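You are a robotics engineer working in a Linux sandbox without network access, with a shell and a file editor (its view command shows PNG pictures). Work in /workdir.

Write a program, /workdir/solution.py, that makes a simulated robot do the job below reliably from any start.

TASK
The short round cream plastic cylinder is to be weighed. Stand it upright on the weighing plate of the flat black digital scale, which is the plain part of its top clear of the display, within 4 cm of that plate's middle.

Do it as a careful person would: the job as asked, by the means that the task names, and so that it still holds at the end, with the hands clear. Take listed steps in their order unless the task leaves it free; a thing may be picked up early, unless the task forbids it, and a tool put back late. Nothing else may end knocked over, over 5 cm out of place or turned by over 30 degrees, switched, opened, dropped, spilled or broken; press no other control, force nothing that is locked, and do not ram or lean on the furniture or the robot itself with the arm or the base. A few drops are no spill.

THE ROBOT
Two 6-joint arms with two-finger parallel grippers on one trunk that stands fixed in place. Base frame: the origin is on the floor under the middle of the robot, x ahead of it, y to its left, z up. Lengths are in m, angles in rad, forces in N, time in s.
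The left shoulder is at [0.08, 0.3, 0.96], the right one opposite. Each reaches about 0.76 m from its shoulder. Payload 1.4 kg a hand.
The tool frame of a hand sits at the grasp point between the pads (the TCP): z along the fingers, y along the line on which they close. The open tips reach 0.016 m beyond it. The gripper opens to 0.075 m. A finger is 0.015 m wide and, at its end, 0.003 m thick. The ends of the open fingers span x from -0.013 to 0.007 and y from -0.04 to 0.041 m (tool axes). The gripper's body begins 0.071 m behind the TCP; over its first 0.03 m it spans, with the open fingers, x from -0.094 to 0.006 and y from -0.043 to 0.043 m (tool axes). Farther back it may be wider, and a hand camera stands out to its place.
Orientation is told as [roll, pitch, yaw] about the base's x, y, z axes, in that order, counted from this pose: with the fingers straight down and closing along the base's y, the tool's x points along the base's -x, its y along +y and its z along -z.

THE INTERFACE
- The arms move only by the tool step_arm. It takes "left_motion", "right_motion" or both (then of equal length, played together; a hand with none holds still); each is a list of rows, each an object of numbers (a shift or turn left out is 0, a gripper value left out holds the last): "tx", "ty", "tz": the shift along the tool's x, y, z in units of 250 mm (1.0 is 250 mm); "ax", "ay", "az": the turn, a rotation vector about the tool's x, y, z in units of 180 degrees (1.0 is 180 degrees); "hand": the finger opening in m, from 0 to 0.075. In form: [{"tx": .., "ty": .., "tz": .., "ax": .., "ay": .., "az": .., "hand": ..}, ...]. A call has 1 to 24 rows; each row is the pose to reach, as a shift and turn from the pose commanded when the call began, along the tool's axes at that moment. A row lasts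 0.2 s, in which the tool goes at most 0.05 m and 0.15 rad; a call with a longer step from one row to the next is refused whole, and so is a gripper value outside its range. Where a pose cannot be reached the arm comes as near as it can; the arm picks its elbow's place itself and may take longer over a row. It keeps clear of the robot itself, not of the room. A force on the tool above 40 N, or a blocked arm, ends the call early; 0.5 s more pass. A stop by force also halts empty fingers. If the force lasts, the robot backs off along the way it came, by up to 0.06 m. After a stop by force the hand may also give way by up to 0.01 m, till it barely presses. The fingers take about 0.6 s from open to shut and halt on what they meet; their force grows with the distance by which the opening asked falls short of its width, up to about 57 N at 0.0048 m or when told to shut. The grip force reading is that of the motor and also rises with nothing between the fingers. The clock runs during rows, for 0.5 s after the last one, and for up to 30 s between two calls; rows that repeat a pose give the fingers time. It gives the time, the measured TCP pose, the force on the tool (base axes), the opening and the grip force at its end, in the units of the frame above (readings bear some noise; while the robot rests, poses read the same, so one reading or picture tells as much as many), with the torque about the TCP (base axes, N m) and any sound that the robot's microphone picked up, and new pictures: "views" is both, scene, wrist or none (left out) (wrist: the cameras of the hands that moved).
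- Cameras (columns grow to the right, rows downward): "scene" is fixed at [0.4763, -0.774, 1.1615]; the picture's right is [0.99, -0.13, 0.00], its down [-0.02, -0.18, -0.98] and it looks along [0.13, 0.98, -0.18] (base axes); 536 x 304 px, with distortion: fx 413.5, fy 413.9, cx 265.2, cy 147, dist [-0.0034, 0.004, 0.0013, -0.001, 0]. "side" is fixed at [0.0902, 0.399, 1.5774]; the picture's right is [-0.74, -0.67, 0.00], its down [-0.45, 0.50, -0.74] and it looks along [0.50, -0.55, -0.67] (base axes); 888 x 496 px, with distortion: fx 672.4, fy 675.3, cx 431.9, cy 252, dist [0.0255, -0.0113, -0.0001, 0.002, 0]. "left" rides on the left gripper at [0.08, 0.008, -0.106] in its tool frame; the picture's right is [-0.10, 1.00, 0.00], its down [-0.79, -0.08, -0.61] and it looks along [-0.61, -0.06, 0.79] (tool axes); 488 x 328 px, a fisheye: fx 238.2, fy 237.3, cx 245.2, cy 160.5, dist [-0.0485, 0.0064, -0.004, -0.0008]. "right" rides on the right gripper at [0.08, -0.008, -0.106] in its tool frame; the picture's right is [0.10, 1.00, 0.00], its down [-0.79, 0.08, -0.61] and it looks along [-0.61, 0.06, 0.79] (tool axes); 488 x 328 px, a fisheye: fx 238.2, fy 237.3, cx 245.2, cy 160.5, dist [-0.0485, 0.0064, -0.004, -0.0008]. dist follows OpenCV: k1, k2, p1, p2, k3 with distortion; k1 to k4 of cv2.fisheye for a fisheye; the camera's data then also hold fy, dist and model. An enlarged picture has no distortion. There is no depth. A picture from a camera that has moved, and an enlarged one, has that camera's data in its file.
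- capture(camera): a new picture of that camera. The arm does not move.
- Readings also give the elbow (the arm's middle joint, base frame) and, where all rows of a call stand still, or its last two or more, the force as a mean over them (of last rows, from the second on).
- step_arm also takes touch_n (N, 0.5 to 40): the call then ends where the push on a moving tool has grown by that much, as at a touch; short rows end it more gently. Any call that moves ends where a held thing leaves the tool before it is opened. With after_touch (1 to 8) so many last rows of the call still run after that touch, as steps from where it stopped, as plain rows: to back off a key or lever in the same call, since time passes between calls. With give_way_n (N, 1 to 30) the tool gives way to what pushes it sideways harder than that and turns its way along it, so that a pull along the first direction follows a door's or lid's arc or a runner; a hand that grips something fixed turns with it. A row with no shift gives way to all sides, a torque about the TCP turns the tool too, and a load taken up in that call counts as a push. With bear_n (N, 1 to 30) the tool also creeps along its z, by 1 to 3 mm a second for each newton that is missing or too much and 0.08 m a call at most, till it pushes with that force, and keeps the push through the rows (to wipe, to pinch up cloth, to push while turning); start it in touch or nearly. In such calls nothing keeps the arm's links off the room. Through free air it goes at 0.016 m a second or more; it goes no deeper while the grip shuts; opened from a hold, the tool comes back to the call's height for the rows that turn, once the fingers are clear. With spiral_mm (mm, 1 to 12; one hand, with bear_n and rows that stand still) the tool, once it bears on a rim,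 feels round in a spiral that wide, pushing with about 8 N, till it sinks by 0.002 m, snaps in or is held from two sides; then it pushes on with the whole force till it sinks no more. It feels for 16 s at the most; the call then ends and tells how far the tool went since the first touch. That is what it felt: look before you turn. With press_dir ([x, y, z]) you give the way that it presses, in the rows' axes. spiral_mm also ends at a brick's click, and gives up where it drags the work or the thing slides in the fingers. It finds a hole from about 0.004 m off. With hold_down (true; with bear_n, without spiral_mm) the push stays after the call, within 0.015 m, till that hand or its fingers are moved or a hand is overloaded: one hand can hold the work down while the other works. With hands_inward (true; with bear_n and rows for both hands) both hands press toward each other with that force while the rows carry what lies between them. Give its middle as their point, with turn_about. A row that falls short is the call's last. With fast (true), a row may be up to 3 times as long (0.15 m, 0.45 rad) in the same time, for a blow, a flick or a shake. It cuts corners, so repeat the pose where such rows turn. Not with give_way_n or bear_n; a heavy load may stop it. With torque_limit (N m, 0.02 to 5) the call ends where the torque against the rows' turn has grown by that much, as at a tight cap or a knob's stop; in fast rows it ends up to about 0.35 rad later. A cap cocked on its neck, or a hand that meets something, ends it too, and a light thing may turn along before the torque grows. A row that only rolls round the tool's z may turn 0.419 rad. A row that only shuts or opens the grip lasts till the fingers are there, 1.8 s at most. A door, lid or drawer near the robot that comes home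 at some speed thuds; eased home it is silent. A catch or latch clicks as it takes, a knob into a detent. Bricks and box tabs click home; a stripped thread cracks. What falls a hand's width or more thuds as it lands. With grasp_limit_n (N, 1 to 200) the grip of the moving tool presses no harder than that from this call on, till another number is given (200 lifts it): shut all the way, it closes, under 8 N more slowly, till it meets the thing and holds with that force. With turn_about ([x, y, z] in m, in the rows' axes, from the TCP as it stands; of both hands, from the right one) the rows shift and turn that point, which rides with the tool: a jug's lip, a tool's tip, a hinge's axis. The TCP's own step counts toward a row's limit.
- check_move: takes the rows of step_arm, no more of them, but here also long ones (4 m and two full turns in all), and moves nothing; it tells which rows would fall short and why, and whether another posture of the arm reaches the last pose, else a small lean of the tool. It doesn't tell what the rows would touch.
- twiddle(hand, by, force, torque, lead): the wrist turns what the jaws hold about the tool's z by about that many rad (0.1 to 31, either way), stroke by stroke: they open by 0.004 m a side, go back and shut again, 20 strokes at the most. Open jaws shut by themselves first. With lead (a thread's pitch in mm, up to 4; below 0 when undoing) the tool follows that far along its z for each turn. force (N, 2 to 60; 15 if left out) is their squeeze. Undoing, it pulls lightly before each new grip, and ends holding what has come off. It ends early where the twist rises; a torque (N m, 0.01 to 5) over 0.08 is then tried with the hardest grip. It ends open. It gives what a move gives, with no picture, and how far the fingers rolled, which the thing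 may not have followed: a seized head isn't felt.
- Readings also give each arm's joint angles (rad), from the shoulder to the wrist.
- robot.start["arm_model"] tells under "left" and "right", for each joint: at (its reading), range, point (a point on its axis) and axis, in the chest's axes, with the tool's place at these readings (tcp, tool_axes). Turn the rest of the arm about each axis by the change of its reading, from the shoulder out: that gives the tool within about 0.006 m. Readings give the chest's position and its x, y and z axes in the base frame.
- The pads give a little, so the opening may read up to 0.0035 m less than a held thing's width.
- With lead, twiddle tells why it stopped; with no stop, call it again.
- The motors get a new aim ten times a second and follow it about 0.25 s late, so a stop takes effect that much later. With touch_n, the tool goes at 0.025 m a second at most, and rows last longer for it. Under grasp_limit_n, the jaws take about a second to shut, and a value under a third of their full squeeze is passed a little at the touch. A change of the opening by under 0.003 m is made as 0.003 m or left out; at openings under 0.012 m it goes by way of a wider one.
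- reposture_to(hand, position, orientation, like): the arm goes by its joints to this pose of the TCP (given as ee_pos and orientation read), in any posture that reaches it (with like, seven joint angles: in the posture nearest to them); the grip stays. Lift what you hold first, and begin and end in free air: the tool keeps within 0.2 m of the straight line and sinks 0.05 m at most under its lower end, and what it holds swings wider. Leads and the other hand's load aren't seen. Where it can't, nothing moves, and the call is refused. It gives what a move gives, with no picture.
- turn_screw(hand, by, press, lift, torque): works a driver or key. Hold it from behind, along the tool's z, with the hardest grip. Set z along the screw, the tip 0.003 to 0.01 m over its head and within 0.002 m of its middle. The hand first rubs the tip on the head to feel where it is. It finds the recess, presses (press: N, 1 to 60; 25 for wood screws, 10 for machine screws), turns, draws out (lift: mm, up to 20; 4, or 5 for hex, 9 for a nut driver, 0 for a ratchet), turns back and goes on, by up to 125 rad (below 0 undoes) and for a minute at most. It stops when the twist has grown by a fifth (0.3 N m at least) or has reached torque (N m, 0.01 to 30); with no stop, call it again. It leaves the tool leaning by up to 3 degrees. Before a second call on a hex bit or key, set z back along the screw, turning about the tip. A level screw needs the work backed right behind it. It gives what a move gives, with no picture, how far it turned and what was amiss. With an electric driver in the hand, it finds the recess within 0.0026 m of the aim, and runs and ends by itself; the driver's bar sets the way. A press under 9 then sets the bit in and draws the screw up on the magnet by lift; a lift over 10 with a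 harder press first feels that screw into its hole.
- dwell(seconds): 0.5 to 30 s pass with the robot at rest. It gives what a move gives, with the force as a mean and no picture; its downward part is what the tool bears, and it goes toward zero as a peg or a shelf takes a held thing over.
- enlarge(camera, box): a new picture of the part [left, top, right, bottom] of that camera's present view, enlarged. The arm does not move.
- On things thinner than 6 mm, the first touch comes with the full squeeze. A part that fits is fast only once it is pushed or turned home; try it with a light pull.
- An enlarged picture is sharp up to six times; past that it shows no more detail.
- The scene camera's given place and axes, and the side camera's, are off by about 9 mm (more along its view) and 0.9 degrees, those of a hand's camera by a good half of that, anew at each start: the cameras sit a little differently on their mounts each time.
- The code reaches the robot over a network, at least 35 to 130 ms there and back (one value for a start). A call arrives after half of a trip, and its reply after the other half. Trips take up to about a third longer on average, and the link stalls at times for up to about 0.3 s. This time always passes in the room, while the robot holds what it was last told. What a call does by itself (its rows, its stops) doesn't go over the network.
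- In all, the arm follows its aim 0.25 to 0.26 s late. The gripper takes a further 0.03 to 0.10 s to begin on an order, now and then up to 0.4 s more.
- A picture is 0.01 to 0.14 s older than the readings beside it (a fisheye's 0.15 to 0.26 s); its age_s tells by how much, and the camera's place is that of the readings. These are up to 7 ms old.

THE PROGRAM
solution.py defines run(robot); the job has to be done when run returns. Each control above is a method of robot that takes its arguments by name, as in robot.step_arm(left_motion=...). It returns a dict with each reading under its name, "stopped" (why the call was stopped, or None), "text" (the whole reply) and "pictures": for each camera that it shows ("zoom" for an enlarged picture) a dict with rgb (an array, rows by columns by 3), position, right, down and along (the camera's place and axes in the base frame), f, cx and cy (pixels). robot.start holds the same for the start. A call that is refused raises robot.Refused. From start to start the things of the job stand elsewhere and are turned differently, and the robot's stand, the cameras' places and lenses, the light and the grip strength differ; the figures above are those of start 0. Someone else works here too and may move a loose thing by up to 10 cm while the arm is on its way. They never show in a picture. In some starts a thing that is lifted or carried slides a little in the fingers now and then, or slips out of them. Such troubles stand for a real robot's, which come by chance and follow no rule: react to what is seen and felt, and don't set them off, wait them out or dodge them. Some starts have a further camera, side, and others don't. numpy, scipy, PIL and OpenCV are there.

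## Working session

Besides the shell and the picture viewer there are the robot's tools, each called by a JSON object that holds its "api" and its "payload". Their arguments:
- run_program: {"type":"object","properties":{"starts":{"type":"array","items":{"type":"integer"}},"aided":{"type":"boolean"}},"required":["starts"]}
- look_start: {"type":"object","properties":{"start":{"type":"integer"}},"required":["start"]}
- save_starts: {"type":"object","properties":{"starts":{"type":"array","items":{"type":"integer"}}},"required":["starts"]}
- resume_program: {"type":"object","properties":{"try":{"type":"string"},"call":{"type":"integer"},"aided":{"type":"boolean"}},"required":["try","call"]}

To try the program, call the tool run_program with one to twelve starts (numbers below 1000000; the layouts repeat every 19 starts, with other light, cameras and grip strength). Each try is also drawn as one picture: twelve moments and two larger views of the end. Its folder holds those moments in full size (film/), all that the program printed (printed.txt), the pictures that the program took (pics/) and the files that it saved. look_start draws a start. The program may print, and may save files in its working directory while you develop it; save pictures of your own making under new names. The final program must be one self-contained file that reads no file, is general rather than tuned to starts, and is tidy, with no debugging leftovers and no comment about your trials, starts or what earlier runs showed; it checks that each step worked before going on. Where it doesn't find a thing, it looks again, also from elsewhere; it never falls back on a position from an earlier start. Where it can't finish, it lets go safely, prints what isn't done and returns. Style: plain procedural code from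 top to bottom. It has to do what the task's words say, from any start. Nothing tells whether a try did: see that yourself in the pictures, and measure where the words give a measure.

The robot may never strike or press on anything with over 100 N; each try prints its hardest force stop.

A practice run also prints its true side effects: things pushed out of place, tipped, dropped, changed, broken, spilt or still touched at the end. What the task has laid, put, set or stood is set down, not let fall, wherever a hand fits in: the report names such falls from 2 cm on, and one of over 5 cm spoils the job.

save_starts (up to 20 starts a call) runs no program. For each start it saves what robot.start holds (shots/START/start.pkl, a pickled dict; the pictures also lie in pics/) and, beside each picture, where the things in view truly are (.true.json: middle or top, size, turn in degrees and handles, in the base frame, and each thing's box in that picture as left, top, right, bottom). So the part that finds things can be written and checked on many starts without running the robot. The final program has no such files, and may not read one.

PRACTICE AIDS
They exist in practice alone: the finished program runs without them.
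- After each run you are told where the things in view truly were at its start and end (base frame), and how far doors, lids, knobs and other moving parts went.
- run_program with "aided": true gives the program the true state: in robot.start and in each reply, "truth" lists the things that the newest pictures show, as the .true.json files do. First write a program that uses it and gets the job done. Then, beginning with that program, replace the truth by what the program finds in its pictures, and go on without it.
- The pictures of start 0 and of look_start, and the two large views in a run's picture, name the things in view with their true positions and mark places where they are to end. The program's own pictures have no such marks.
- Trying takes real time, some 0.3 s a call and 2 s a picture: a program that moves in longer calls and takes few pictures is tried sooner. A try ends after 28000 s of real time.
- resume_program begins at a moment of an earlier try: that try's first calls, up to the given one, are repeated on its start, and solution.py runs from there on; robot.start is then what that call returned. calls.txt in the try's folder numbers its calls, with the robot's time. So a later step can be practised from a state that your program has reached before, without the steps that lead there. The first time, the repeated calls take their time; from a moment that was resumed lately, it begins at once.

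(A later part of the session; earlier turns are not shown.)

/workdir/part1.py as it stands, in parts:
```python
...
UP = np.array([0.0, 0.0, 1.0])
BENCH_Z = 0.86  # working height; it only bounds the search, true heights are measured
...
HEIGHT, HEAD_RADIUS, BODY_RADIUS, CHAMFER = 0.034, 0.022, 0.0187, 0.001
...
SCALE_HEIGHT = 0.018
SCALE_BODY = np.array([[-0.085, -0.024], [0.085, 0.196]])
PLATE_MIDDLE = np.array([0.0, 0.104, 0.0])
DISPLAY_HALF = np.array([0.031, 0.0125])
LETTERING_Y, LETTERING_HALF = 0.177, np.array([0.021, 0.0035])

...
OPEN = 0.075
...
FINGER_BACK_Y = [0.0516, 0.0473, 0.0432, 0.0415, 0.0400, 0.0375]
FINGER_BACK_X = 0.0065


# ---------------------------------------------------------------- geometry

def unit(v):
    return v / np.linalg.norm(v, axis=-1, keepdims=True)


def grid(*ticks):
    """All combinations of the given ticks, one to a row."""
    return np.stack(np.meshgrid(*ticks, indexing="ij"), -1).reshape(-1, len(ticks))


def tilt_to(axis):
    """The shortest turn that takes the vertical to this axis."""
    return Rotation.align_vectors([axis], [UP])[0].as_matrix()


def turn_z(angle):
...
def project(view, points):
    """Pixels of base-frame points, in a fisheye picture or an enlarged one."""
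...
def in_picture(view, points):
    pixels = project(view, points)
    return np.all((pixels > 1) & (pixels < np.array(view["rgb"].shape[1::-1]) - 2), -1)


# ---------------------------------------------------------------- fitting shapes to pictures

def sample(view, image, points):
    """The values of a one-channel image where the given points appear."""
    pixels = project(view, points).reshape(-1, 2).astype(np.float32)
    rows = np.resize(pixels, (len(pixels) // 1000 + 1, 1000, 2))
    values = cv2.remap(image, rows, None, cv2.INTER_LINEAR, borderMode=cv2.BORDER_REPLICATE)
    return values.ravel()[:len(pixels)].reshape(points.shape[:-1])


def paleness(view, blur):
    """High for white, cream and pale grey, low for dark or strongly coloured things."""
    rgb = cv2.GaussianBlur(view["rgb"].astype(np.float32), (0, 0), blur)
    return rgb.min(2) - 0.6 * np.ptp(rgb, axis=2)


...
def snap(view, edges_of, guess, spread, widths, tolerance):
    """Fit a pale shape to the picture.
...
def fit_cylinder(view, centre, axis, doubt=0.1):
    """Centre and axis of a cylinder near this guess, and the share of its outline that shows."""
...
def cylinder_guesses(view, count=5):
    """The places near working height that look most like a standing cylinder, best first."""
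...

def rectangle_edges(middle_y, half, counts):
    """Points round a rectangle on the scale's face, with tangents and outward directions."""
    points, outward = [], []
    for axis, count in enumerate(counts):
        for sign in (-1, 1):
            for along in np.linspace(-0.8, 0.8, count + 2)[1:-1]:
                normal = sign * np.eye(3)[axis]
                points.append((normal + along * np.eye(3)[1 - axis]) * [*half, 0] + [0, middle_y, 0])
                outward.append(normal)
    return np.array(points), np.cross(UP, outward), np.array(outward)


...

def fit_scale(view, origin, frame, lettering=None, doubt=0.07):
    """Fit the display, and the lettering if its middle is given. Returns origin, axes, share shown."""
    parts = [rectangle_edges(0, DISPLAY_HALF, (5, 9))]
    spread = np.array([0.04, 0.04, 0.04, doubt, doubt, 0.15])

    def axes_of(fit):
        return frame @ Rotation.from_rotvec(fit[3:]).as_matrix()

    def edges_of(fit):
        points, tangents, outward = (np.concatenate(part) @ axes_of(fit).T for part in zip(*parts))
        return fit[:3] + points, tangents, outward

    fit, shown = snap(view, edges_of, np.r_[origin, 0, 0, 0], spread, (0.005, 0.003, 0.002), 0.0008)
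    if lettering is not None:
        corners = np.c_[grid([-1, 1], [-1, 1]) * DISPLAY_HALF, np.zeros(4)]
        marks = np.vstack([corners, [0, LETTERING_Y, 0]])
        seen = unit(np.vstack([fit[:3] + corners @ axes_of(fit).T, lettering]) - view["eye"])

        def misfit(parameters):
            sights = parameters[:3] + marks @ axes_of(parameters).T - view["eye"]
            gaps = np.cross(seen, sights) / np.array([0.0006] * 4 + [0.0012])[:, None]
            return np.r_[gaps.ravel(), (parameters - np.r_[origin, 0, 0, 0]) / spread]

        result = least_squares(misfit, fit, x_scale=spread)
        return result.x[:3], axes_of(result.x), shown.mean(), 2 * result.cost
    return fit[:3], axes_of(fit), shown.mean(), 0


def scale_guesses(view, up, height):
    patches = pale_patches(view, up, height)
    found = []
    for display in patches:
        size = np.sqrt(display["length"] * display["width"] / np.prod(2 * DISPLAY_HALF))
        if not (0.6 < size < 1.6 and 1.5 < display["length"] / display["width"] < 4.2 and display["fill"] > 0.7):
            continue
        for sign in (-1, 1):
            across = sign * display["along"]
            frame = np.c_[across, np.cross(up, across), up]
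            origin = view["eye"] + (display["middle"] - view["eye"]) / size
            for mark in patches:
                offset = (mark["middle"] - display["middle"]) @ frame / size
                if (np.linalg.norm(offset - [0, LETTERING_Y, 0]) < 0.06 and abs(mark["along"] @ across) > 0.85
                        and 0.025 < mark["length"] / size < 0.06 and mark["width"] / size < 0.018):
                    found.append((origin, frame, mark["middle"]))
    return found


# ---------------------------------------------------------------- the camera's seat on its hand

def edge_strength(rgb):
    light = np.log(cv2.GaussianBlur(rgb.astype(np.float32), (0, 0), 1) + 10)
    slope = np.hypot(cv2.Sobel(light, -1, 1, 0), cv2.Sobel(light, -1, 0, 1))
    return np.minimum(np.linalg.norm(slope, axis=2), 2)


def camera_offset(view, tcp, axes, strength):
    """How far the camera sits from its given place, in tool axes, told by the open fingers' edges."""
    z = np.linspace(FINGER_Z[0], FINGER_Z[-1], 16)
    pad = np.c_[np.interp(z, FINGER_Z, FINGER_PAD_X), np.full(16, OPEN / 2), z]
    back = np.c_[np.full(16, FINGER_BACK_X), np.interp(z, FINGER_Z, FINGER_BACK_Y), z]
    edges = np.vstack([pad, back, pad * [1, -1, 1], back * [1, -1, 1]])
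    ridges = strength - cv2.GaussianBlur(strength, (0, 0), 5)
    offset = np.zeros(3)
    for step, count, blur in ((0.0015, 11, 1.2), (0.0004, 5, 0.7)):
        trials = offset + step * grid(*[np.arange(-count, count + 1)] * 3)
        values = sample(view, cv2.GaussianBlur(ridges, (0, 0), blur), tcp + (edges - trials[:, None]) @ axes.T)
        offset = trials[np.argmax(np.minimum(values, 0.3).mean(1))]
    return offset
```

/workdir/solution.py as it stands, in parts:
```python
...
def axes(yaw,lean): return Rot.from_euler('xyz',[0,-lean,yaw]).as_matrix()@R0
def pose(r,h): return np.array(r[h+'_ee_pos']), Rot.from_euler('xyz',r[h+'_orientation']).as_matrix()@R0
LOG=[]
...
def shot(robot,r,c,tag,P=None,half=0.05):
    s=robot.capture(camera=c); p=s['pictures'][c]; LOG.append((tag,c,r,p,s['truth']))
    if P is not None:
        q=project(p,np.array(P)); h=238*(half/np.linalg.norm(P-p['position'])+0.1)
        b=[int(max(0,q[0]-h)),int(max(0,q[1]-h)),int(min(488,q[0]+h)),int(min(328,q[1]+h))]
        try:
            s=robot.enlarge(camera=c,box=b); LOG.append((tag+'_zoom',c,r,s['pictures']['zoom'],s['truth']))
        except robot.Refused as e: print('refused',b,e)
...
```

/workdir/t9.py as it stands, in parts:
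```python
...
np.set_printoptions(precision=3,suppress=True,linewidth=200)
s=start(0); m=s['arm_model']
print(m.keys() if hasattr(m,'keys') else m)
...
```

```bash
cd /workdir; cp part1.py part1_old.py; python - <<'E'
s=open('part1.py').read()
a=s.index('def fit_scale('); b=s.index("# ---------------------------------------------------------------- the camera's seat")
new='''def scale_guesses(view):
    """Pairs of patches that could be display and lettering: origin, axes, middle of the lettering."""
    patches = pale_patches(view, BENCH_Z + SCALE_HEIGHT)
    guesses = []
    for display in patches:
        size = np.sqrt(display["length"] * display["width"] / np.prod(2 * DISPLAY_HALF))
        if not (0.6 < size < 1.6 and 1.5 < display["length"] / display["width"] < 4.2 and display["fill"] > 0.7):
            continue
        origin = view["eye"] + (display["middle"] - view["eye"]) / size
        for across in (display["along"], -display["along"]):
            axes = np.c_[across, np.cross(UP, across), UP]
            for mark in patches:
                offset = (mark["middle"] - display["middle"]) @ axes / size
                if (np.linalg.norm(offset - [0, LETTERING_Y, 0]) < 0.06 and abs(mark["along"] @ across) > 0.85
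                        and 0.025 < mark["length"] / size < 0.06 and mark["width"] / size < 0.018):
                    guesses.append((origin, axes, mark["middle"]))
    return guesses


def fit_scale(view, origin, axes, lettering):
    """Origin and axes of a scale near this guess, and how badly it fits the picture."""
    guess, spread = np.r_[origin, 0, 0, 0], np.array([0.04, 0.04, 0.04, 0.07, 0.07, 0.15])
    edges = display_edges()

    def axes_of(fit):
        return axes @ Rotation.from_rotvec(fit[3:]).as_matrix()

    def edges_of(fit):
        points, tangents, outward = (part @ axes_of(fit).T for part in edges)
        return fit[:3] + points, tangents, outward

    fit, shown = snap(view, edges_of, guess, spread, (0.005, 0.003, 0.002), 0.0008)
    marks = np.vstack([np.c_[grid([-1, 1], [-1, 1]) * DISPLAY_HALF, np.zeros(4)], [0, LETTERING_Y, 0]])
    seen = unit(np.vstack([fit[:3] + marks[:4] @ axes_of(fit).T, lettering]) - view["eye"])

    def misfit(parameters):
        sights = parameters[:3] + marks @ axes_of(parameters).T - view["eye"]
        gaps = np.cross(seen, sights) / np.array([0.0006] * 4 + [0.0012])[:, None]
        return np.r_[gaps.ravel(), (parameters - guess) / spread]

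    result = least_squares(misfit, fit, x_scale=spread)
    return result.x[:3], axes_of(result.x), 2 * result.cost + 80 * (1 - shown.mean())


def looks_like_scale(view, origin, axes):
    """Whether a bright, nearly colourless display lies there beside a black plate."""
    def colours(x, y):
        points = origin + grid(x, y, [0]) @ axes.T
        return np.stack([sample(view, channel, points) for channel in cv2.split(np.float32(view["rgb"]))], -1)

    display = np.median(colours(np.linspace(-0.028, 0.028, 9), np.linspace(-0.01, 0.01, 5)), 0)
    plate = np.percentile(colours(np.linspace(-0.06, 0.06, 9), np.linspace(0.03, 0.15, 9)).mean(1), 65)
    return plate < 0.5 * display.mean() and np.ptp(display) < 0.24 * display.max()


'''
s=s[:a]+new+s[b:]
a=s.index('def rectangle_edges('); b=s.index('def scale_guesses(')
new='''def display_edges():
    """Points round the display, with tangents and outward directions, in the scale's axes."""
    points, outward = [], []
    for axis, count in enumerate((5, 9)):
        for sign in (-1, 1):
            for along in np.linspace(-0.8, 0.8, count + 2)[1:-1]:
                normal = sign * np.eye(3)[axis]
                points.append((normal + along * np.eye(3)[1 - axis]) * [*DISPLAY_HALF, 0])
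                outward.append(normal)
    return np.array(points), np.cross(UP, outward), np.array(outward)


def pale_patches(view, height):
    """Pale patches on the level plane at this height: middle, long direction, length, width, fill."""
    cell = 0.0015
    ticks = np.arange(-0.6, 0.6, cell)
    origin = np.r_[view["eye"][:2], height]
    points = origin + grid(ticks, ticks, [0])
    top = (sample(view, paleness(view, 0.6), points) * in_picture(view, points)).reshape(len(ticks), -1)
    top = cv2.morphologyEx(top, cv2.MORPH_CLOSE, np.ones((3, 3)))
    patches = []
    for level in (45, 65, 90, 120, 160):
        for contour in cv2.findContours(np.uint8(top > level), cv2.RETR_EXTERNAL, cv2.CHAIN_APPROX_SIMPLE)[0]:
            corners = cv2.boxPoints(cv2.minAreaRect(contour))[:, ::-1] * cell + ticks[0]
            sides = sorted([corners[1] - corners[0], corners[2] - corners[1]], key=np.linalg.norm)
            width, length = np.linalg.norm(sides, axis=1)
            if 0.015 < length < 0.12 and width > 0:
                patches.append({"middle": origin + np.r_[corners.mean(0), 0],
                                "along": np.r_[sides[1] / length, 0],
                                "length": length + cell, "width": width + cell,
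                                "fill": cv2.contourArea(contour) * cell ** 2 / (length * width)})
    return patches


'''
s=s[:a]+new+s[b:]
s=s.replace('def scale_guesses(view):','def scale_guesses(view, height):').replace('pale_patches(view, BENCH_Z + SCALE_HEIGHT)','pale_patches(view, height)')
s=s.replace('LETTERING_Y, LETTERING_HALF = 0.177, np.array([0.021, 0.0035])','LETTERING_Y = 0.177')
s=s.replace('''FINGER_BACK_X = 0.0065
''','''FINGER_BACK_X = 0.0065

# The arms. Bearings count from straight ahead, leans from fingers straight down to outward.
FINGERS_DOWN = np.diag([-1.0, 1.0, -1.0])
WRIST = np.array([-0.043, 0.0, -0.24])  # in tool axes
CAMERA = np.array([0.08, 0.0, -0.106])  # in tool axes
CAMERA_CLEARANCE = 0.02
ARM_SPAN = 0.497  # shoulder to wrist, a little short of full stretch
LEANS = np.radians(np.arange(32, 57))
LOOKOUTS = np.radians([27, 42, 12, -5])  # bearings toward the other arm, in the order tried

# The job.
GRIP_HEIGHT = 0.026  # of the TCP over the cylinder's foot
HOVERS = [(0.06, 0.09), (0.025, 0.06), (0.01, 0.036)]  # back from and over the grip
CARRY_GAP = 0.024  # between the carried foot and the plate
TOUCH = 6.0  # N
NEAR_ENOUGH = 0.025
ATTEMPTS = 10
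''')
open('part1.py','w').write(s)
E
cat > part2.py <<'E'


# ---------------------------------------------------------------- moving an arm

def new_arm(robot, side):
    """An arm's state. Its trim turns the hand as read into the hand as it truly stands."""
    joints = np.array(robot.start["arm_model"][side]["point"]) + robot.start["chest position"]
    arm = {"side": side, "inward": -np.sign(joints[0, 1]), "base": np.r_[joints[0, :2], joints[1, 2]],
           "shoulder": np.linalg.norm((joints[1] - joints[0])[:2]), "trim": np.eye(3),
           "camera_offset": np.zeros(3), "edges": [edge_strength(robot.start["pictures"][side]["rgb"])]}
    read(arm, robot.start)
    return arm


def read(arm, reply):
    side = arm["side"]
    arm["tcp"] = np.array(reply[side + "_ee_pos"])
    arm["read_axes"] = Rotation.from_euler("xyz", reply[side + "_orientation"]).as_matrix() @ FINGERS_DOWN
    arm["width"] = reply[side + "_width"]


def true_axes(arm):
    return arm["read_axes"] @ arm["trim"]


def outward_at(arm, point):
    """The level direction from the arm's base to a point."""
    return unit((point - arm["base"]) * [1, 1, 0])


def hand_axes(arm, point, lean):
    """The hand's axes for working at a point: fingers closing level, leaning away from the base."""
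    x, y, _ = outward_at(arm, point)
    return Rotation.from_euler("xyz", [0, -lean, np.arctan2(y, x)]).as_matrix() @ FINGERS_DOWN


def overreach(arm, tcp, lean):
    """By how much a pose lies too far out; below zero if it is in reach."""
    wrist = tcp + hand_axes(arm, tcp, lean) @ arm["trim"].T @ WRIST - arm["base"]
    return np.hypot(*wrist[:2]) - arm["shoulder"] - np.sqrt(max(ARM_SPAN ** 2 - wrist[2] ** 2, 0))


def step(robot, arm, tcp, lean, **options):
    """One straight move, ending short of the point if that is out of reach. Returns why it stopped."""
    tcp = tcp - max(overreach(arm, tcp, lean) - 0.004, 0) * outward_at(arm, tcp)
    shift = arm["read_axes"].T @ (tcp - arm["tcp"])
    turn = Rotation.from_matrix(arm["read_axes"].T @ hand_axes(arm, tcp, lean) @ arm["trim"].T).as_rotvec()
    count = int(min(np.ceil(max(np.linalg.norm(shift) / 0.025, np.linalg.norm(turn) / 0.1, 2)), 23))
    whole = np.r_[shift / 0.25, turn / np.pi]
    rows = [dict(zip(("tx", "ty", "tz", "ax", "ay", "az"), (whole * min(k / count, 1)).tolist()))
            for k in range(1, count + 2)]
    reply = robot.step_arm(**{arm["side"] + "_motion": rows}, **options)
    read(arm, reply)
    arm["miss"] = np.linalg.norm(tcp - arm["tcp"])
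    return reply["stopped"]


def go(robot, arm, tcp, lean, within=0.015):
    """Move there, repeating the move while the soft joints fall short. False if something stopped it."""
    for _ in range(5):
        if step(robot, arm, tcp, lean):
            return False
        if arm["miss"] < within:
            break
    return True


def set_fingers(robot, arm, opening):
    read(arm, robot.step_arm(**{arm["side"] + "_motion": [{"hand": opening}] * 3}))


def lean_of(arm):
    return np.arccos(-true_axes(arm)[2, 2])


def withdraw(robot, arm):
    """Bring the hand up and a little back, clear of everything on the bench."""
    if arm["tcp"][2] < BENCH_Z + 0.11:
        lean = max(lean_of(arm), 0.09)
        back = (0.01 + 0.04 * np.sin(lean)) * outward_at(arm, arm["tcp"])
        go(robot, arm, np.r_[(arm["tcp"] - back)[:2], BENCH_Z + 0.14], lean)


def go_high(robot, arm, inward, radius, lean):
    withdraw(robot, arm)
    bearing = inward * arm["inward"]
    tcp = np.r_[arm["base"][:2] + radius * np.array([np.cos(bearing), np.sin(bearing)]), BENCH_Z + 0.17]
    if np.linalg.norm(tcp - arm["tcp"]) > 0.02:
        go(robot, arm, tcp, lean)


def park(robot, arm):
    go_high(robot, arm, 0.0, 0.38, np.radians(18))


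# ---------------------------------------------------------------- looking

def view_of(arm, picture):
    """A picture with its camera placed by the hand's true axes."""
    level = true_axes(arm) @ arm["read_axes"].T
    left, _, right = np.linalg.svd([picture["right"], picture["down"], picture["along"]])
    eye = arm["tcp"] + level @ (picture["position"] - arm["tcp"]) + true_axes(arm) @ arm["camera_offset"]
    return {"rgb": picture["rgb"], "eye": eye, "axes": left @ right @ level.T,
            "focal": np.array([picture["f"], picture.get("fy", picture["f"])]),
            "centre": np.array([picture["cx"], picture["cy"]]),
            "dist": picture["dist"] if picture.get("model") == "fisheye" else None}


def look(robot, arm):
    """Take a picture with the hand at rest. The first few also tell where its camera sits."""
    read(arm, robot.dwell(seconds=0.5))
    arm["picture"] = robot.capture(camera=arm["side"])["pictures"][arm["side"]]
    if len(arm["edges"]) < 4 and arm["width"] > OPEN - 0.002:
        arm["edges"].append(edge_strength(arm["picture"]["rgb"]))
        arm["camera_offset"] = np.zeros(3)
        arm["camera_offset"] = camera_offset(view_of(arm, arm["picture"]), arm["tcp"], true_axes(arm),
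                                             np.mean(arm["edges"], 0))


def look_closer(robot, arm, point):
    """An enlarged view round a point."""
    view = view_of(arm, arm["picture"])
    half = view["focal"][0] * (0.05 / np.linalg.norm(point - view["eye"]) + 0.1)
    pixel, size = project(view, point), view["rgb"].shape[1::-1]
    box = np.r_[np.maximum(pixel - half, 0), np.minimum(pixel + half, size)].astype(int).tolist()
    return view_of(arm, robot.enlarge(camera=arm["side"], box=box)["pictures"]["zoom"])


def level_by(arm, up):
    """Correct the trim so that this seen direction is vertical. Returns the turn that this takes."""
    turn = tilt_to(up).T
    arm["trim"] = arm["read_axes"].T @ turn @ true_axes(arm)
    return turn


def in_workspace(point):
    return 0.25 < point[0] < 0.85 and abs(point[1]) < 0.6 and abs(point[2] - BENCH_Z - 0.025) < 0.06


def find_scale(arm, height=BENCH_Z + SCALE_HEIGHT):
    """Origin and axes of the scale in the last picture, or None. Its face levels the hand."""
    view = view_of(arm, arm["picture"])
    fits = [fit_scale(view, *guess) for guess in scale_guesses(view, height)
            if in_workspace(guess[0]) and looks_like_scale(view, *guess[:2])]
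    fits = [fit for fit in fits if fit[2] < 25 and looks_like_scale(view, *fit[:2])]
    if not fits:
        return None
    origin, axes, _ = min(fits, key=lambda fit: fit[2])
    turn = level_by(arm, axes[:, 2])
    return {"origin": arm["tcp"] + turn @ (origin - arm["tcp"]), "axes": turn @ axes}


def find_cylinder(robot, arm, expected=None):
    """Centre and axis of the standing cylinder, or None.

    The last picture proposes it; an enlarged one, taken later, has to show it in the same place.
    """
    view = view_of(arm, arm["picture"])

    def proposals():
        if expected is not None:
            yield fit_cylinder(view, expected, UP)
        fits = [fit_cylinder(view, guess, UP) for guess in cylinder_guesses(view) if in_workspace(guess)]
        yield from sorted(fits, key=lambda fit: -fit[2])

    for centre, axis, share in proposals():
        if share > 0.6 and in_workspace(centre) and in_picture(view, centre):
            sure_centre, axis, share = fit_cylinder(look_closer(robot, arm, centre), centre, axis)
            steady = np.linalg.norm(sure_centre - centre) < 0.003 + 0.04 * np.linalg.norm(centre - view["eye"])
            if share > 0.75 and steady and axis[2] > np.cos(0.25):
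                return sure_centre, axis
    return None


def survey(robot, arm):
    """Look from one high pose after another. Returns the scale and the cylinder's centre, or None."""
    scale = cylinder = None
    for inward in LOOKOUTS:
        go_high(robot, arm, inward, 0.46, np.radians(29))
        look(robot, arm)
        scale = scale or find_scale(arm)
        cylinder = cylinder or find_cylinder(robot, arm)
        if scale and cylinder:
            break
    return scale, cylinder and cylinder[0]


# ---------------------------------------------------------------- planning

def on_scale(scale, local):
    return scale["origin"] + scale["axes"] @ local


def over_scale(scale, point, margin=0.0):
    local = ((point - scale["origin"]) @ scale["axes"])[:2]
    return np.all((local > SCALE_BODY[0] - margin) & (local < SCALE_BODY[1] + margin))


def floor_at(scale, point, margin=0.0):
    """The height of the scale's face or the bench under a point."""
    return scale["origin"][2] - (0 if over_scale(scale, point, margin) else SCALE_HEIGHT)


def least_lean(arm, scale, places):
    """The least lean at which the arm can grip a cylinder at each of these places, or infinity."""
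    def works(place, lean):
        tcp = np.r_[place[:2], floor_at(scale, place) + GRIP_HEIGHT]
        camera = tcp + hand_axes(arm, tcp, lean) @ CAMERA
        return (overreach(arm, tcp + 0.01 * UP, lean) < 0
                and camera[2] - floor_at(scale, camera, 0.025) > CAMERA_CLEARANCE)

    return next((lean for lean in LEANS if all(works(place, lean) for place in places)), np.inf)


def plan(arm, other, scale, cylinder):
    """Where this arm best puts the cylinder: the strain of it, the spot in the scale's axes, the lean.

    That is the plate's middle, or else a spot from which the other arm can finish the job.
    """
    middle = on_scale(scale, PLATE_MIDDLE)
    lean = least_lean(arm, scale, [cylinder, middle])
    plans = [(lean, PLATE_MIDDLE, lean)]
    corners = PLATE_MIDDLE + grid([-0.052, 0, 0.052], [-0.056, 0, 0.045], [0])
    start = (cylinder - scale["origin"]) @ scale["axes"] * [1, 1, 0]
    on_the_way = [start + part * (PLATE_MIDDLE - start) for part in np.arange(0.1, 0.8, 0.05)]
    on_the_way = [spot for spot in on_the_way if not over_scale(scale, on_scale(scale, spot), 0.06)]
    for spots, detour in ((corners, 0.12), (on_the_way, 0.4)):
        for spot in spots:
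            place = on_scale(scale, spot)
            lean = least_lean(arm, scale, [cylinder, place])
            plans.append((max(lean, least_lean(other, scale, [place, middle])) + detour, spot, lean))
    return min(plans, key=lambda option: option[0])


# ---------------------------------------------------------------- picking up and setting down

def grip_point(arm, centre):
    return centre + (GRIP_HEIGHT - HEIGHT / 2) * UP - 0.001 * outward_at(arm, centre)


def holding(arm):
    return 2 * BODY_RADIUS - 0.006 < arm["width"] < 2 * HEAD_RADIUS + 0.004


def approach(robot, arm, other, scale, centre):
    """Come down on the cylinder in stages, sighting it anew at each, and follow it if it has moved.

    Returns its centre, the spot to put it on and the lean, or None if it is lost or out of reach.
    """
    stage = 0
    for _ in range(12):
        strain, spot, lean = plan(arm, other, scale, centre)
        if np.isinf(strain):
            return None
        back, rise = HOVERS[stage]
        hover = grip_point(arm, centre) - back * outward_at(arm, centre) + rise * UP
        if hover[2] > arm["tcp"][2] + 0.02:
            go(robot, arm, np.r_[arm["tcp"][:2], hover[2]], lean_of(arm))
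        if not go(robot, arm, hover, lean, 0.015 if stage == 0 else 0.005):
            return None
        for _ in range(2):
            look(robot, arm)
            seen = find_cylinder(robot, arm, centre)
            if seen:
                break
        else:
            return None
        seen_centre = arm["tcp"] + level_by(arm, seen[1]) @ (seen[0] - arm["tcp"])
        moved, centre = np.linalg.norm(seen_centre - centre), seen_centre
        if moved > 0.04:
            stage = 0
        elif stage < len(HOVERS) - 1:
            stage += 1
        elif moved < 0.006:
            return centre, spot, lean
    return None


def pick_up(robot, arm, centre, lean):
    """Grip the cylinder. Returns where its foot is from the TCP, in tool axes, or None."""
    for _ in range(3):
        if step(robot, arm, grip_point(arm, centre) + 0.008 * UP, lean, touch_n=2 * TOUCH):
            return None
        go(robot, arm, grip_point(arm, centre), lean, 0.003)
        look(robot, arm)
        seen = find_cylinder(robot, arm, centre)
        if seen is None or np.linalg.norm(seen[0] - centre) > 0.012:
            return None
        centre = seen[0]
        if np.linalg.norm(grip_point(arm, centre) - arm["tcp"]) < 0.006:
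            set_fingers(robot, arm, 0.0)
            foot = (centre - HEIGHT / 2 * UP - arm["tcp"]) @ true_axes(arm) * [1, 0, 1]
            return foot if holding(arm) else None
    return None


def carry(robot, arm, foot, place, lean, within):
    """Bring the held cylinder's foot to a place. False if the cylinder has left the fingers."""
    return go(robot, arm, place - hand_axes(arm, place, lean) @ foot, lean, within) and holding(arm)


def transfer(robot, arm, other, scale, centre):
    """Move the cylinder to the plate's middle or on its way there. True if it was set down."""
    aim = approach(robot, arm, other, scale, centre)
    if aim is None:
        return False
    centre, spot, lean = aim
    foot = pick_up(robot, arm, centre, lean)
    if foot is None:
        return False
    start = arm["tcp"] + true_axes(arm) @ foot
    scale = {"axes": scale["axes"], "origin": scale["origin"] + (start[2] - floor_at(scale, start)) * UP}
    height = scale["origin"][2] + CARRY_GAP
    if not (carry(robot, arm, foot, np.r_[start[:2], height], lean, 0.005)
            and carry(robot, arm, foot, np.r_[on_scale(scale, spot)[:2], height], lean, 0.008)):
        return False

    look(robot, arm)
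    seen = find_scale(arm, scale["origin"][2])
    if seen:
        scale = {"axes": seen["axes"], "origin": np.r_[seen["origin"][:2], scale["origin"][2]]}
    held = find_cylinder(robot, arm, arm["tcp"] + true_axes(arm) @ foot + HEIGHT / 2 * UP)
    if held:
        foot = (held[0] - HEIGHT / 2 * held[1] - arm["tcp"]) @ true_axes(arm)
    place = on_scale(scale, spot)
    place[2] = floor_at(scale, place)
    if not (carry(robot, arm, foot, np.r_[place[:2], height], lean, 0.008)
            and carry(robot, arm, foot, place + 0.012 * UP, lean, 0.003)):
        return False
    for k in range(8):
        if step(robot, arm, arm["tcp"] - 0.003 * UP, lean, touch_n=TOUCH):
            break
    return holding(arm)


def let_go(robot, arm):
    set_fingers(robot, arm, OPEN)
    withdraw(robot, arm)


def run(robot):
    arms = [new_arm(robot, side) for side in ("left", "right")]
    for arm in arms:
        park(robot, arm)
    arm, other = arms
    set_down = False
    for _ in range(ATTEMPTS):
        park(robot, other)
        scale, centre = survey(robot, arm)
        if scale is None or centre is None:
            arm, other = other, arm
            continue
        if set_down and np.linalg.norm((centre - on_scale(scale, PLATE_MIDDLE))[:2]) < NEAR_ENOUGH:
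            park(robot, arm)
            print("The cylinder stands on the middle of the weighing plate.")
            return
        if plan(other, arm, scale, centre)[0] + 0.03 < plan(arm, other, scale, centre)[0]:
            arm, other = other, arm
            continue
        set_down = transfer(robot, arm, other, scale, centre)
        let_go(robot, arm)
    for arm in arms:
        park(robot, arm)
    print("Not done: the cylinder could not be stood on the middle of the weighing plate.")
E
cat > devtail.py <<'E'


# ================= dev only
import pickle as _pk
np.set_printoptions(precision=1,suppress=True,linewidth=200,floatmode='fixed')
_LOG=[]; _T={}; _F=open('dev.txt','w')
def _p(*a): print(*a,file=_F,flush=True)
class _R:
    def __init__(s,r): s.r=r; s.start=r.start; s.Refused=r.Refused; s._t(r.start)
    def _t(s,rep):
        for o in rep.get('truth') or []: _T[o['name']]=o
    def __getattr__(s,n):
        def f(**k):
            rep=getattr(s.r,n)(**k); s._t(rep); _T['n']=_T.get('n',0)+1
            if n=='step_arm':
                h='left' if 'left_motion' in k else 'right'; row=k[h+'_motion'][-1]
                _p(f"  {_T['n']:3d} t{rep['time']:.1f} {h[0]} n{len(k[h+'_motion'])} d{250*np.linalg.norm([row.get(a,0) for a in('tx','ty','tz')]):.1f}",1e3*np.array(rep[h+'_ee_pos']),np.degrees(rep[h+'_orientation']),'F',np.array(rep[h+'_force']),'w%.1f'%(1e3*rep[h+'_width']),'g%.0f'%rep[h+'_gripper_force'],{a:b for a,b in k.items() if 'motion' not in a} or '',rep['stopped'] or '',[l for l in rep['text'].split('\n') if 'sound' in l or 'heard' in l] or '')
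            return rep
        return f
def _wrap(name,show):
    g=globals(); f=g[name]
    def w(*a,**k):
        pre=None
        if name in('find_cylinder','find_scale'):
            arm=[x for x in a if isinstance(x,dict)][0]; pre={k_:v for k_,v in arm.items() if k_!='edges'}
        r=f(*a,**k); 
        if pre: _LOG.append((name,_T.get('n'),pre,a[-1] if not isinstance(a[-1],dict) else None,r))
        _p(name,show(r,*a)); return r
    g[name]=w
def _tc():
    return ('true',1e3*np.array(_T['nylon drift']['centre'])) if 'nylon drift' in _T else ''
def _tm():
    return ('true',1e3*np.array(_T['kitchen scale pan']['top'])) if 'kitchen scale pan' in _T else ''
def _trim(arm): return np.degrees(Rotation.from_matrix(arm['trim']).as_rotvec())
_wrap('find_cylinder',lambda r,robot,arm,*a:'%s %s %s'%(arm['side'],r and '%s ax %s rel %s'%(1e3*r[0],np.degrees(r[1][:2]),1e3*(r[0]-arm['tcp'])@true_axes(arm)),_tc()))
_wrap('find_scale',lambda r,arm,*a:'%s %s trim %s cam %s %s'%(arm['side'],r and '%s yaw %.0f'%(1e3*on_scale(r,PLATE_MIDDLE),np.degrees(np.arctan2(r['axes'][1,0],r['axes'][0,0]))),_trim(arm),1e3*arm['camera_offset'],_tm()))
_wrap('plan',lambda r,arm,*a:'%s strain %.0f spot %s lean %.0f'%(arm['side'],np.degrees(r[0]),1e3*r[1],np.degrees(r[2])))
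_wrap('approach',lambda r,robot,arm,*a:'%s trim %s cam %s'%(r is not None,_trim(arm),1e3*arm['camera_offset']))
_wrap('pick_up',lambda r,*a:None if r is None else 1e3*r)
_wrap('transfer',lambda r,*a:r)
_run=run
def run(robot):
    try: _run(_R(robot))
    finally: _pk.dump(_LOG,open('log.pkl','wb'))
E
cat > build.sh <<'E'
cd /workdir
if [ "$1" = dev ]; then cat part1.py part2.py devtail.py > solution.py; else cat part1.py part2.py > solution.py; fi
python -m py_compile solution.py && wc -l solution.py
E
sh build.sh dev
```

```text
754 solution.py
```

{"api": "run_program", "payload": {"starts": [0], "aided": true}}

```text
start 0: the program ran to its end; ended at 262 s after 233 calls; force stops 0; side effects: none; picture: runs/005_start0/film.png
truly, at the start (base frame, m): nylon drift middle [0.533, -0.109, 0.877], turned 16.0 degrees; kitchen scale pan top [0.62, 0.118, 0.878], turned 0.0 degrees; pedal spanner middle [0.55, 0.305, 0.868], turned 2.0 degrees; 8 mm spanner middle [0.528, -0.35, 0.863], turned 90.0 degrees; 28 mm ball bearing middle [0.56, -0.22, 0.863], turned 0.0 degrees; whip chain middle [0.551, -0.405, 0.864], turned to -0.0 degrees (shut -80.0, open 80.0); socket middle [0.56, -0.335, 0.773], turned 0.0 degrees; socket middle [0.572, -0.285, 0.773], turned 30.0 degrees; bit tray middle [0.583, -0.285, 0.77], turned 0.0 degrees; adjustable spanner middle [0.545, 0.43, 0.773], turned 95.0 degrees; whip chain middle [0.578, -0.451, 0.864], turned to -0.0 degrees (shut -80.0, open 80.0); whip chain middle [0.609, -0.416, 0.864], turned to 0.0 degrees (shut -80.0, open 80.0); g clamp middle [0.6, 0.45, 0.873], turned 80.0 degrees; whip chain middle [0.607, -0.44, 0.864], turned to -0.0 degrees (shut -80.0, open 80.0); small tub middle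 [0.6, 0.165, 0.772], turned 0.0 degrees; kitchen scale middle [0.62, 0.1, 0.869], turned 0.0 degrees
truly, at the end (base frame, m): nylon drift middle [0.533, -0.109, 0.877], turned 16.0 degrees; kitchen scale pan top [0.62, 0.118, 0.878], turned 0.0 degrees; pedal spanner middle [0.55, 0.305, 0.868], turned 2.0 degrees; 8 mm spanner middle [0.528, -0.35, 0.863], turned 90.0 degrees; 28 mm ball bearing middle [0.56, -0.22, 0.863], turned 0.0 degrees; whip chain middle [0.551, -0.405, 0.864], turned to -0.0 degrees (shut -80.0, open 80.0); whip chain middle [0.55, -0.435, 0.864], turned to 0.0 degrees (shut -80.0, open 80.0); whip chain middle [0.578, -0.451, 0.864], turned to -0.0 degrees (shut -80.0, open 80.0); whip chain middle [0.609, -0.416, 0.864], turned to 0.0 degrees (shut -80.0, open 80.0); g clamp middle [0.6, 0.45, 0.873], turned 80.0 degrees; whip chain middle [0.607, -0.44, 0.864], turned to -0.0 degrees (shut -80.0, open 80.0); kitchen scale middle [0.62, 0.1, 0.869], turned 0.0 degrees; bit tray middle [0.583, -0.285, 0.77], turned 0.0 degrees; adjustable spanner middle [0.545, 0.43, 0.773], turned 95.0 degrees; tape measure middle [0.73, 0.32, 0.893], turned 30.0 degrees; pliers middle [0.648, -0.482, 0.868], turned -175.0 degrees
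truly, parts that move: whip chain turns from -80 (shut) to 80 (open) degrees: -0 at the start, -0 to -0 on the way, -0 at the end; whip chain turns from -80 (shut) to 80 (open) degrees: -0 at the start, -0 to -0 on the way, -0 at the end; whip chain turns from -80 (shut) to 80 (open) degrees: 0 at the start, 0 to 0 on the way, 0 at the end; whip chain turns from -80 (shut) to 80 (open) degrees: -0 at the start, -0 to -0 on the way, -0 at the end; kitchen scale tare button slides from 0 (shut) to 2 (open) mm: -0 at the start, -0 to -0 on the way, -0 at the end; whip chain turns from -80 (shut) to 80 (open) degrees: 0 at the start, 0 to 0 on the way, 0 at the end
Not done: the cylinder could not be stood on the middle of the weighing plate.
```

```bash
cd /workdir; head -70 runs/005_start0/dev.txt
```

```text
    1 t1.8 l n6 d114.5 [383.1 299.6 993.6] [ 0.0 -4.3 -0.3] F [ 3.9 -1.2 -0.4] w75.0 g0   
    2 t3.3 l n4 d67.5 [ 436.7  299.4 1037.5] [  0.1 -18.5   0.0] F [-4.3  0.4 -2.9] w75.0 g0   
    3 t5.1 r n6 d115.7 [ 381.4 -299.4  994.2] [-0.4 -4.4  0.3] F [-0.5 -0.2 -2.2] w75.0 g0   
    4 t6.5 r n4 d68.7 [ 436.1 -300.0 1035.8] [  0.2 -18.5  -0.1] F [-5.4  0.9 -3.6] w75.0 g0   
    5 t9.2 l n10 d211.0 [ 472.9   92.1 1032.9] [ -0.4 -29.3 -26.2] F [-4.5  2.9 -2.8] w75.0 g0   
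find_scale left [626.9 110.0 879.5] yaw -2 trim [-1.5  0.8  0.9] cam [ 3.7  2.3 -5.2] ('true', array([620.0, 118.0, 878.0]))
find_cylinder left [ 533.7 -114.8  877.0] ax [-0.5 -1.2] rel [ -56.2 -162.1  203.4] ('true', array([ 533.0, -109.0,  877.0]))
plan right strain 51 spot [-52.0  48.0   0.0] lean 44
plan left strain 43 spot [  0.0 104.0   0.0] lean 43
plan left strain 43 spot [  0.0 104.0   0.0] lean 43
    9 t15.3 l n9 d176.7 [485.2 -71.6 975.1] [ -2.0 -43.2 -40.2] F [-4.9  5.6 -1.5] w75.0 g0   
find_cylinder left [ 535.0 -116.5  883.6] ax [-0.7 -0.4] rel [ 12.4  -1.3 112.8] ('true', array([ 533.0, -109.0,  877.0]))
plan left strain 43 spot [  0.0 104.0   0.0] lean 43
   13 t18.5 l n3 d46.6 [ 516.6 -104.0  955.5] [ -1.5 -45.2 -40.9] F [-3.7  3.9 -0.7] w75.0 g0   
   14 t19.8 l n3 d5.6 [ 515.2 -101.5  953.8] [ -1.2 -44.5 -41.2] F [0.1 0.2 0.2] w75.0 g0   
find_cylinder left [ 533.9 -115.2  883.7] ax [-0.3 -0.1] rel [31.1  2.1 66.7] ('true', array([ 533.0, -109.0,  877.0]))
plan left strain 43 spot [  0.0 104.0   0.0] lean 43
   18 t23.1 l n3 d27.7 [ 522.9 -106.2  925.5] [ -1.2 -43.3 -41.1] F [-6.6  5.1 -1.3] w75.0 g0   
find_cylinder left [ 534.6 -114.2  883.6] ax [-0.2  0.6] rel [17.7  1.9 40.6] ('true', array([ 533.0, -109.0,  877.0]))
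approach True trim [-1.1  1.8  0.4] cam [ 4.5  2.2 -5.9]
   22 t26.5 l n3 d28.2 [ 525.7 -108.3  912.8] [ -1.3 -43.1 -41.0] F [ 5.2 -5.7 -0.9] w75.0 g0 {'touch_n': 12.0} stopped in row 2 (left hand): the force on the tool changed by as much as was asked; the commanded pose now lies on the row's line, as far along as the tool got 
pick_up None
transfer False
   23 t27.7 l n3 d0.0 [ 524.6 -107.5  910.7] [ -1.1 -42.9 -41.0] F [ 6.4 -5.0  1.1] w75.0 g0   
   24 t29.4 l n5 d96.4 [496.0 -82.4 996.8] [ -1.2 -42.9 -40.9] F [-0.5 -0.1 -2.9] w75.0 g0   
   25 t31.8 l n9 d178.6 [ 471.5   87.5 1036.1] [ -1.8 -32.1 -25.9] F [ 4.6 -2.9  2.3] w75.0 g0   
find_scale left [626.3 113.6 879.4] yaw -1 trim [-1.6  1.2  0.7] cam [ 4.5  2.2 -5.9] ('true', array([620.0, 118.0, 878.0]))
find_cylinder left [ 534.9 -111.7  877.3] ax [-0.4 -1.0] rel [ -44.4 -150.4  210.7] ('true', array([ 533.0, -109.0,  877.0]))
plan right strain 51 spot [-52.0  48.0   0.0] lean 44
plan left strain 42 spot [  0.0 104.0   0.0] lean 42
plan left strain 42 spot [  0.0 104.0   0.0] lean 42
   29 t37.8 l n8 d171.1 [485.0 -63.2 981.1] [ -2.5 -42.6 -39.2] F [-5.2  5.0 -1.6] w75.0 g0   
find_cylinder left [ 533.9 -115.5  882.8] ax [-0.5 -0.8] rel [ 11.6  -7.8 120.9] ('true', array([ 533.0, -109.0,  877.0]))
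plan left strain 43 spot [  0.0 104.0   0.0] lean 43
   33 t41.1 l n4 d54.7 [ 515.1 -101.5  954.5] [ -1.7 -44.9 -41.0] F [-1.2  1.5 -0.3] w75.0 g0   
find_cylinder left [ 533.3 -116.0  883.5] ax [-0.2 -0.0] rel [32.2  1.9 67.2] ('true', array([ 533.0, -109.0,  877.0]))
plan left strain 43 spot [  0.0 104.0   0.0] lean 43
   37 t44.3 l n3 d28.5 [ 522.2 -107.8  927.4] [ -0.8 -43.7 -41.3] F [-5.8  6.3 -2.2] w75.0 g0   
find_cylinder left [ 533.3 -116.1  883.4] ax [-0.2  0.5] rel [19.7  1.2 41.8] ('true', array([ 533.0, -109.0,  877.0]))
approach True trim [-0.9  1.8  0.1] cam [ 4.5  2.2 -5.9]
   41 t48.2 l n3 d29.9 [ 532.3 -114.7  899.9] [ -0.7 -44.2 -41.3] F [ 6.2 -5.0  0.4] w75.0 g0 {'touch_n': 12.0} stopped in row 3 (left hand): the force on the tool changed by as much as was asked; the commanded pose now lies on the row's line, as far along as the tool got 
pick_up None
transfer False
   42 t49.5 l n3 d0.0 [ 532.3 -114.7  899.8] [ -0.6 -44.1 -41.3] F [ 4.4 -3.9  0.3] w75.0 g0   
   43 t51.3 l n6 d106.8 [505.5 -91.7 995.7] [ -0.7 -44.0 -41.3] F [-0.5  0.8 -2.7] w75.0 g0   
   44 t53.7 l n9 d189.4 [ 469.2   89.9 1035.7] [ -1.6 -31.4 -26.4] F [ 5.5 -3.5  1.8] w75.0 g0   
find_scale left [627.0 114.0 881.2] yaw -1 trim [-1.7  0.9  0.6] cam [ 4.5  2.2 -5.9] ('true', array([620.0, 118.0, 878.0]))
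find_cylinder left [ 536.6 -112.3  877.9] ax [-0.6 -1.0] rel [ -51.0 -151.1  211.8] ('true', array([ 533.0, -109.0,  877.0]))
plan right strain 52 spot [-52.0  48.0   0.0] lean 45
plan left strain 43 spot [  0.0 104.0   0.0] lean 43
plan left strain 43 spot [  0.0 104.0   0.0] lean 43
   48 t59.1 l n8 d173.9 [487.2 -65.4 983.0] [ -2.1 -43.9 -40.0] F [-1.4  0.8  0.1] w75.0 g0   
find_cylinder left [ 534.5 -115.7  883.2] ax [-0.6 -0.7] rel [ 17.7  -7.4 119.7] ('true', array([ 533.0, -109.0,  877.0]))
plan left strain 43 spot [  0.0 104.0   0.0] lean 43
   52 t62.3 l n4 d53.2 [ 515.9 -102.6  956.9] [ -1.5 -44.9 -41.1] F [-6.2  5.8 -2.6] w75.0 g0   
   53 t63.6 l n3 d5.7 [ 514.7 -101.4  954.6] [ -1.1 -44.3 -41.7] F [ 2.1 -1.3  2.7] w75.0 g0   
find_cylinder left [ 533.6 -115.9  883.6] ax [-0.1  0.1] rel [31.1  1.8 67.8] ('true', array([ 533.0, -109.0,  877.0]))
plan left strain 43 spot [  0.0 104.0   0.0] lean 43
   57 t66.6 l n3 d28.7 [ 520.8 -104.8  920.8] [ -0.6 -42.4 -41.6] F [-6.9  5.7 -2.0] w75.0 g0   
   58 t67.9 l n3 d9.6 [ 528.1 -110.4  931.2] [ -0.6 -45.0 -41.5] F [ 1.4 -1.6  0.7] w75.0 g0   
find_cylinder left [ 533.3 -115.3  883.9] ax [-0.2  0.3] rel [27.4 -0.5 39.0] ('true', array([ 533.0, -109.0,  877.0]))
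approach True trim [-1.1  1.5  0.0] cam [ 4.5  2.2 -5.9]
   62 t71.0 l n3 d30.7 [ 528.6 -110.5  925.8] [ -0.7 -44.6 -41.5] F [-0.6  0.4 -1.1] w75.0 g0 {'touch_n': 12.0} stopped in row 1 (left hand): the force on the tool changed by as much as was asked; the commanded pose now lies on the row's line, as far along as the tool got 
pick_up None
transfer False
   63 t72.2 l n3 d0.0 [ 528.5 -110.7  925.8] [ -0.7 -44.6 -41.5] F [ 4.4 -2.7  0.9] w75.0 g0   
   64 t73.8 l n5 d83.1 [502.5 -87.7 995.2] [ -0.8 -44.7 -41.4] F [ 6.1 -4.7  1.0] w75.0 g0   
   65 t76.2 l n9 d185.1 [ 469.4   91.6 1035.1] [ -1.5 -30.4 -26.8] F [ 7.0 -4.9  3.2] w75.0 g0   
find_scale left [626.1 115.7 881.7] yaw -1 trim [-2.0  1.0  0.5] cam [ 4.5  2.2 -5.9] ('true', array([620.0, 118.0, 878.0]))
find_cylinder left [ 536.9 -111.3  877.3] ax [-0.7 -1.2] rel [ -56.6 -151.4  210.9] ('true', array([ 533.0, -109.0,  877.0]))
```

```bash
cd /workdir; python - <<'E'
s=open('part2.py').read()
s=s.replace('''        if step(robot, arm, grip_point(arm, centre) + 0.008 * UP, lean, touch_n=2 * TOUCH):
            return None
        go(robot, arm, grip_point(arm, centre), lean, 0.003)
''','''        if not (go(robot, arm, grip_point(arm, centre) + 0.012 * UP, lean, 0.005)
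                and go(robot, arm, grip_point(arm, centre), lean, 0.004)):
            return None
''')
s=s.replace('''        if step(robot, arm, arm["tcp"] - 0.003 * UP, lean, touch_n=TOUCH):
            break
''','''        step(robot, arm, arm["tcp"] - 0.003 * UP, lean_of(arm))
        robot.dwell(seconds=0.5); robot.capture(camera=arm["side"]); _p(_tc())
''')
open('part2.py','w').write(s)
E
sed -i 's/^ATTEMPTS = 10/ATTEMPTS = 4/' part1.py; sh build.sh dev
```

```text
754 solution.py
```

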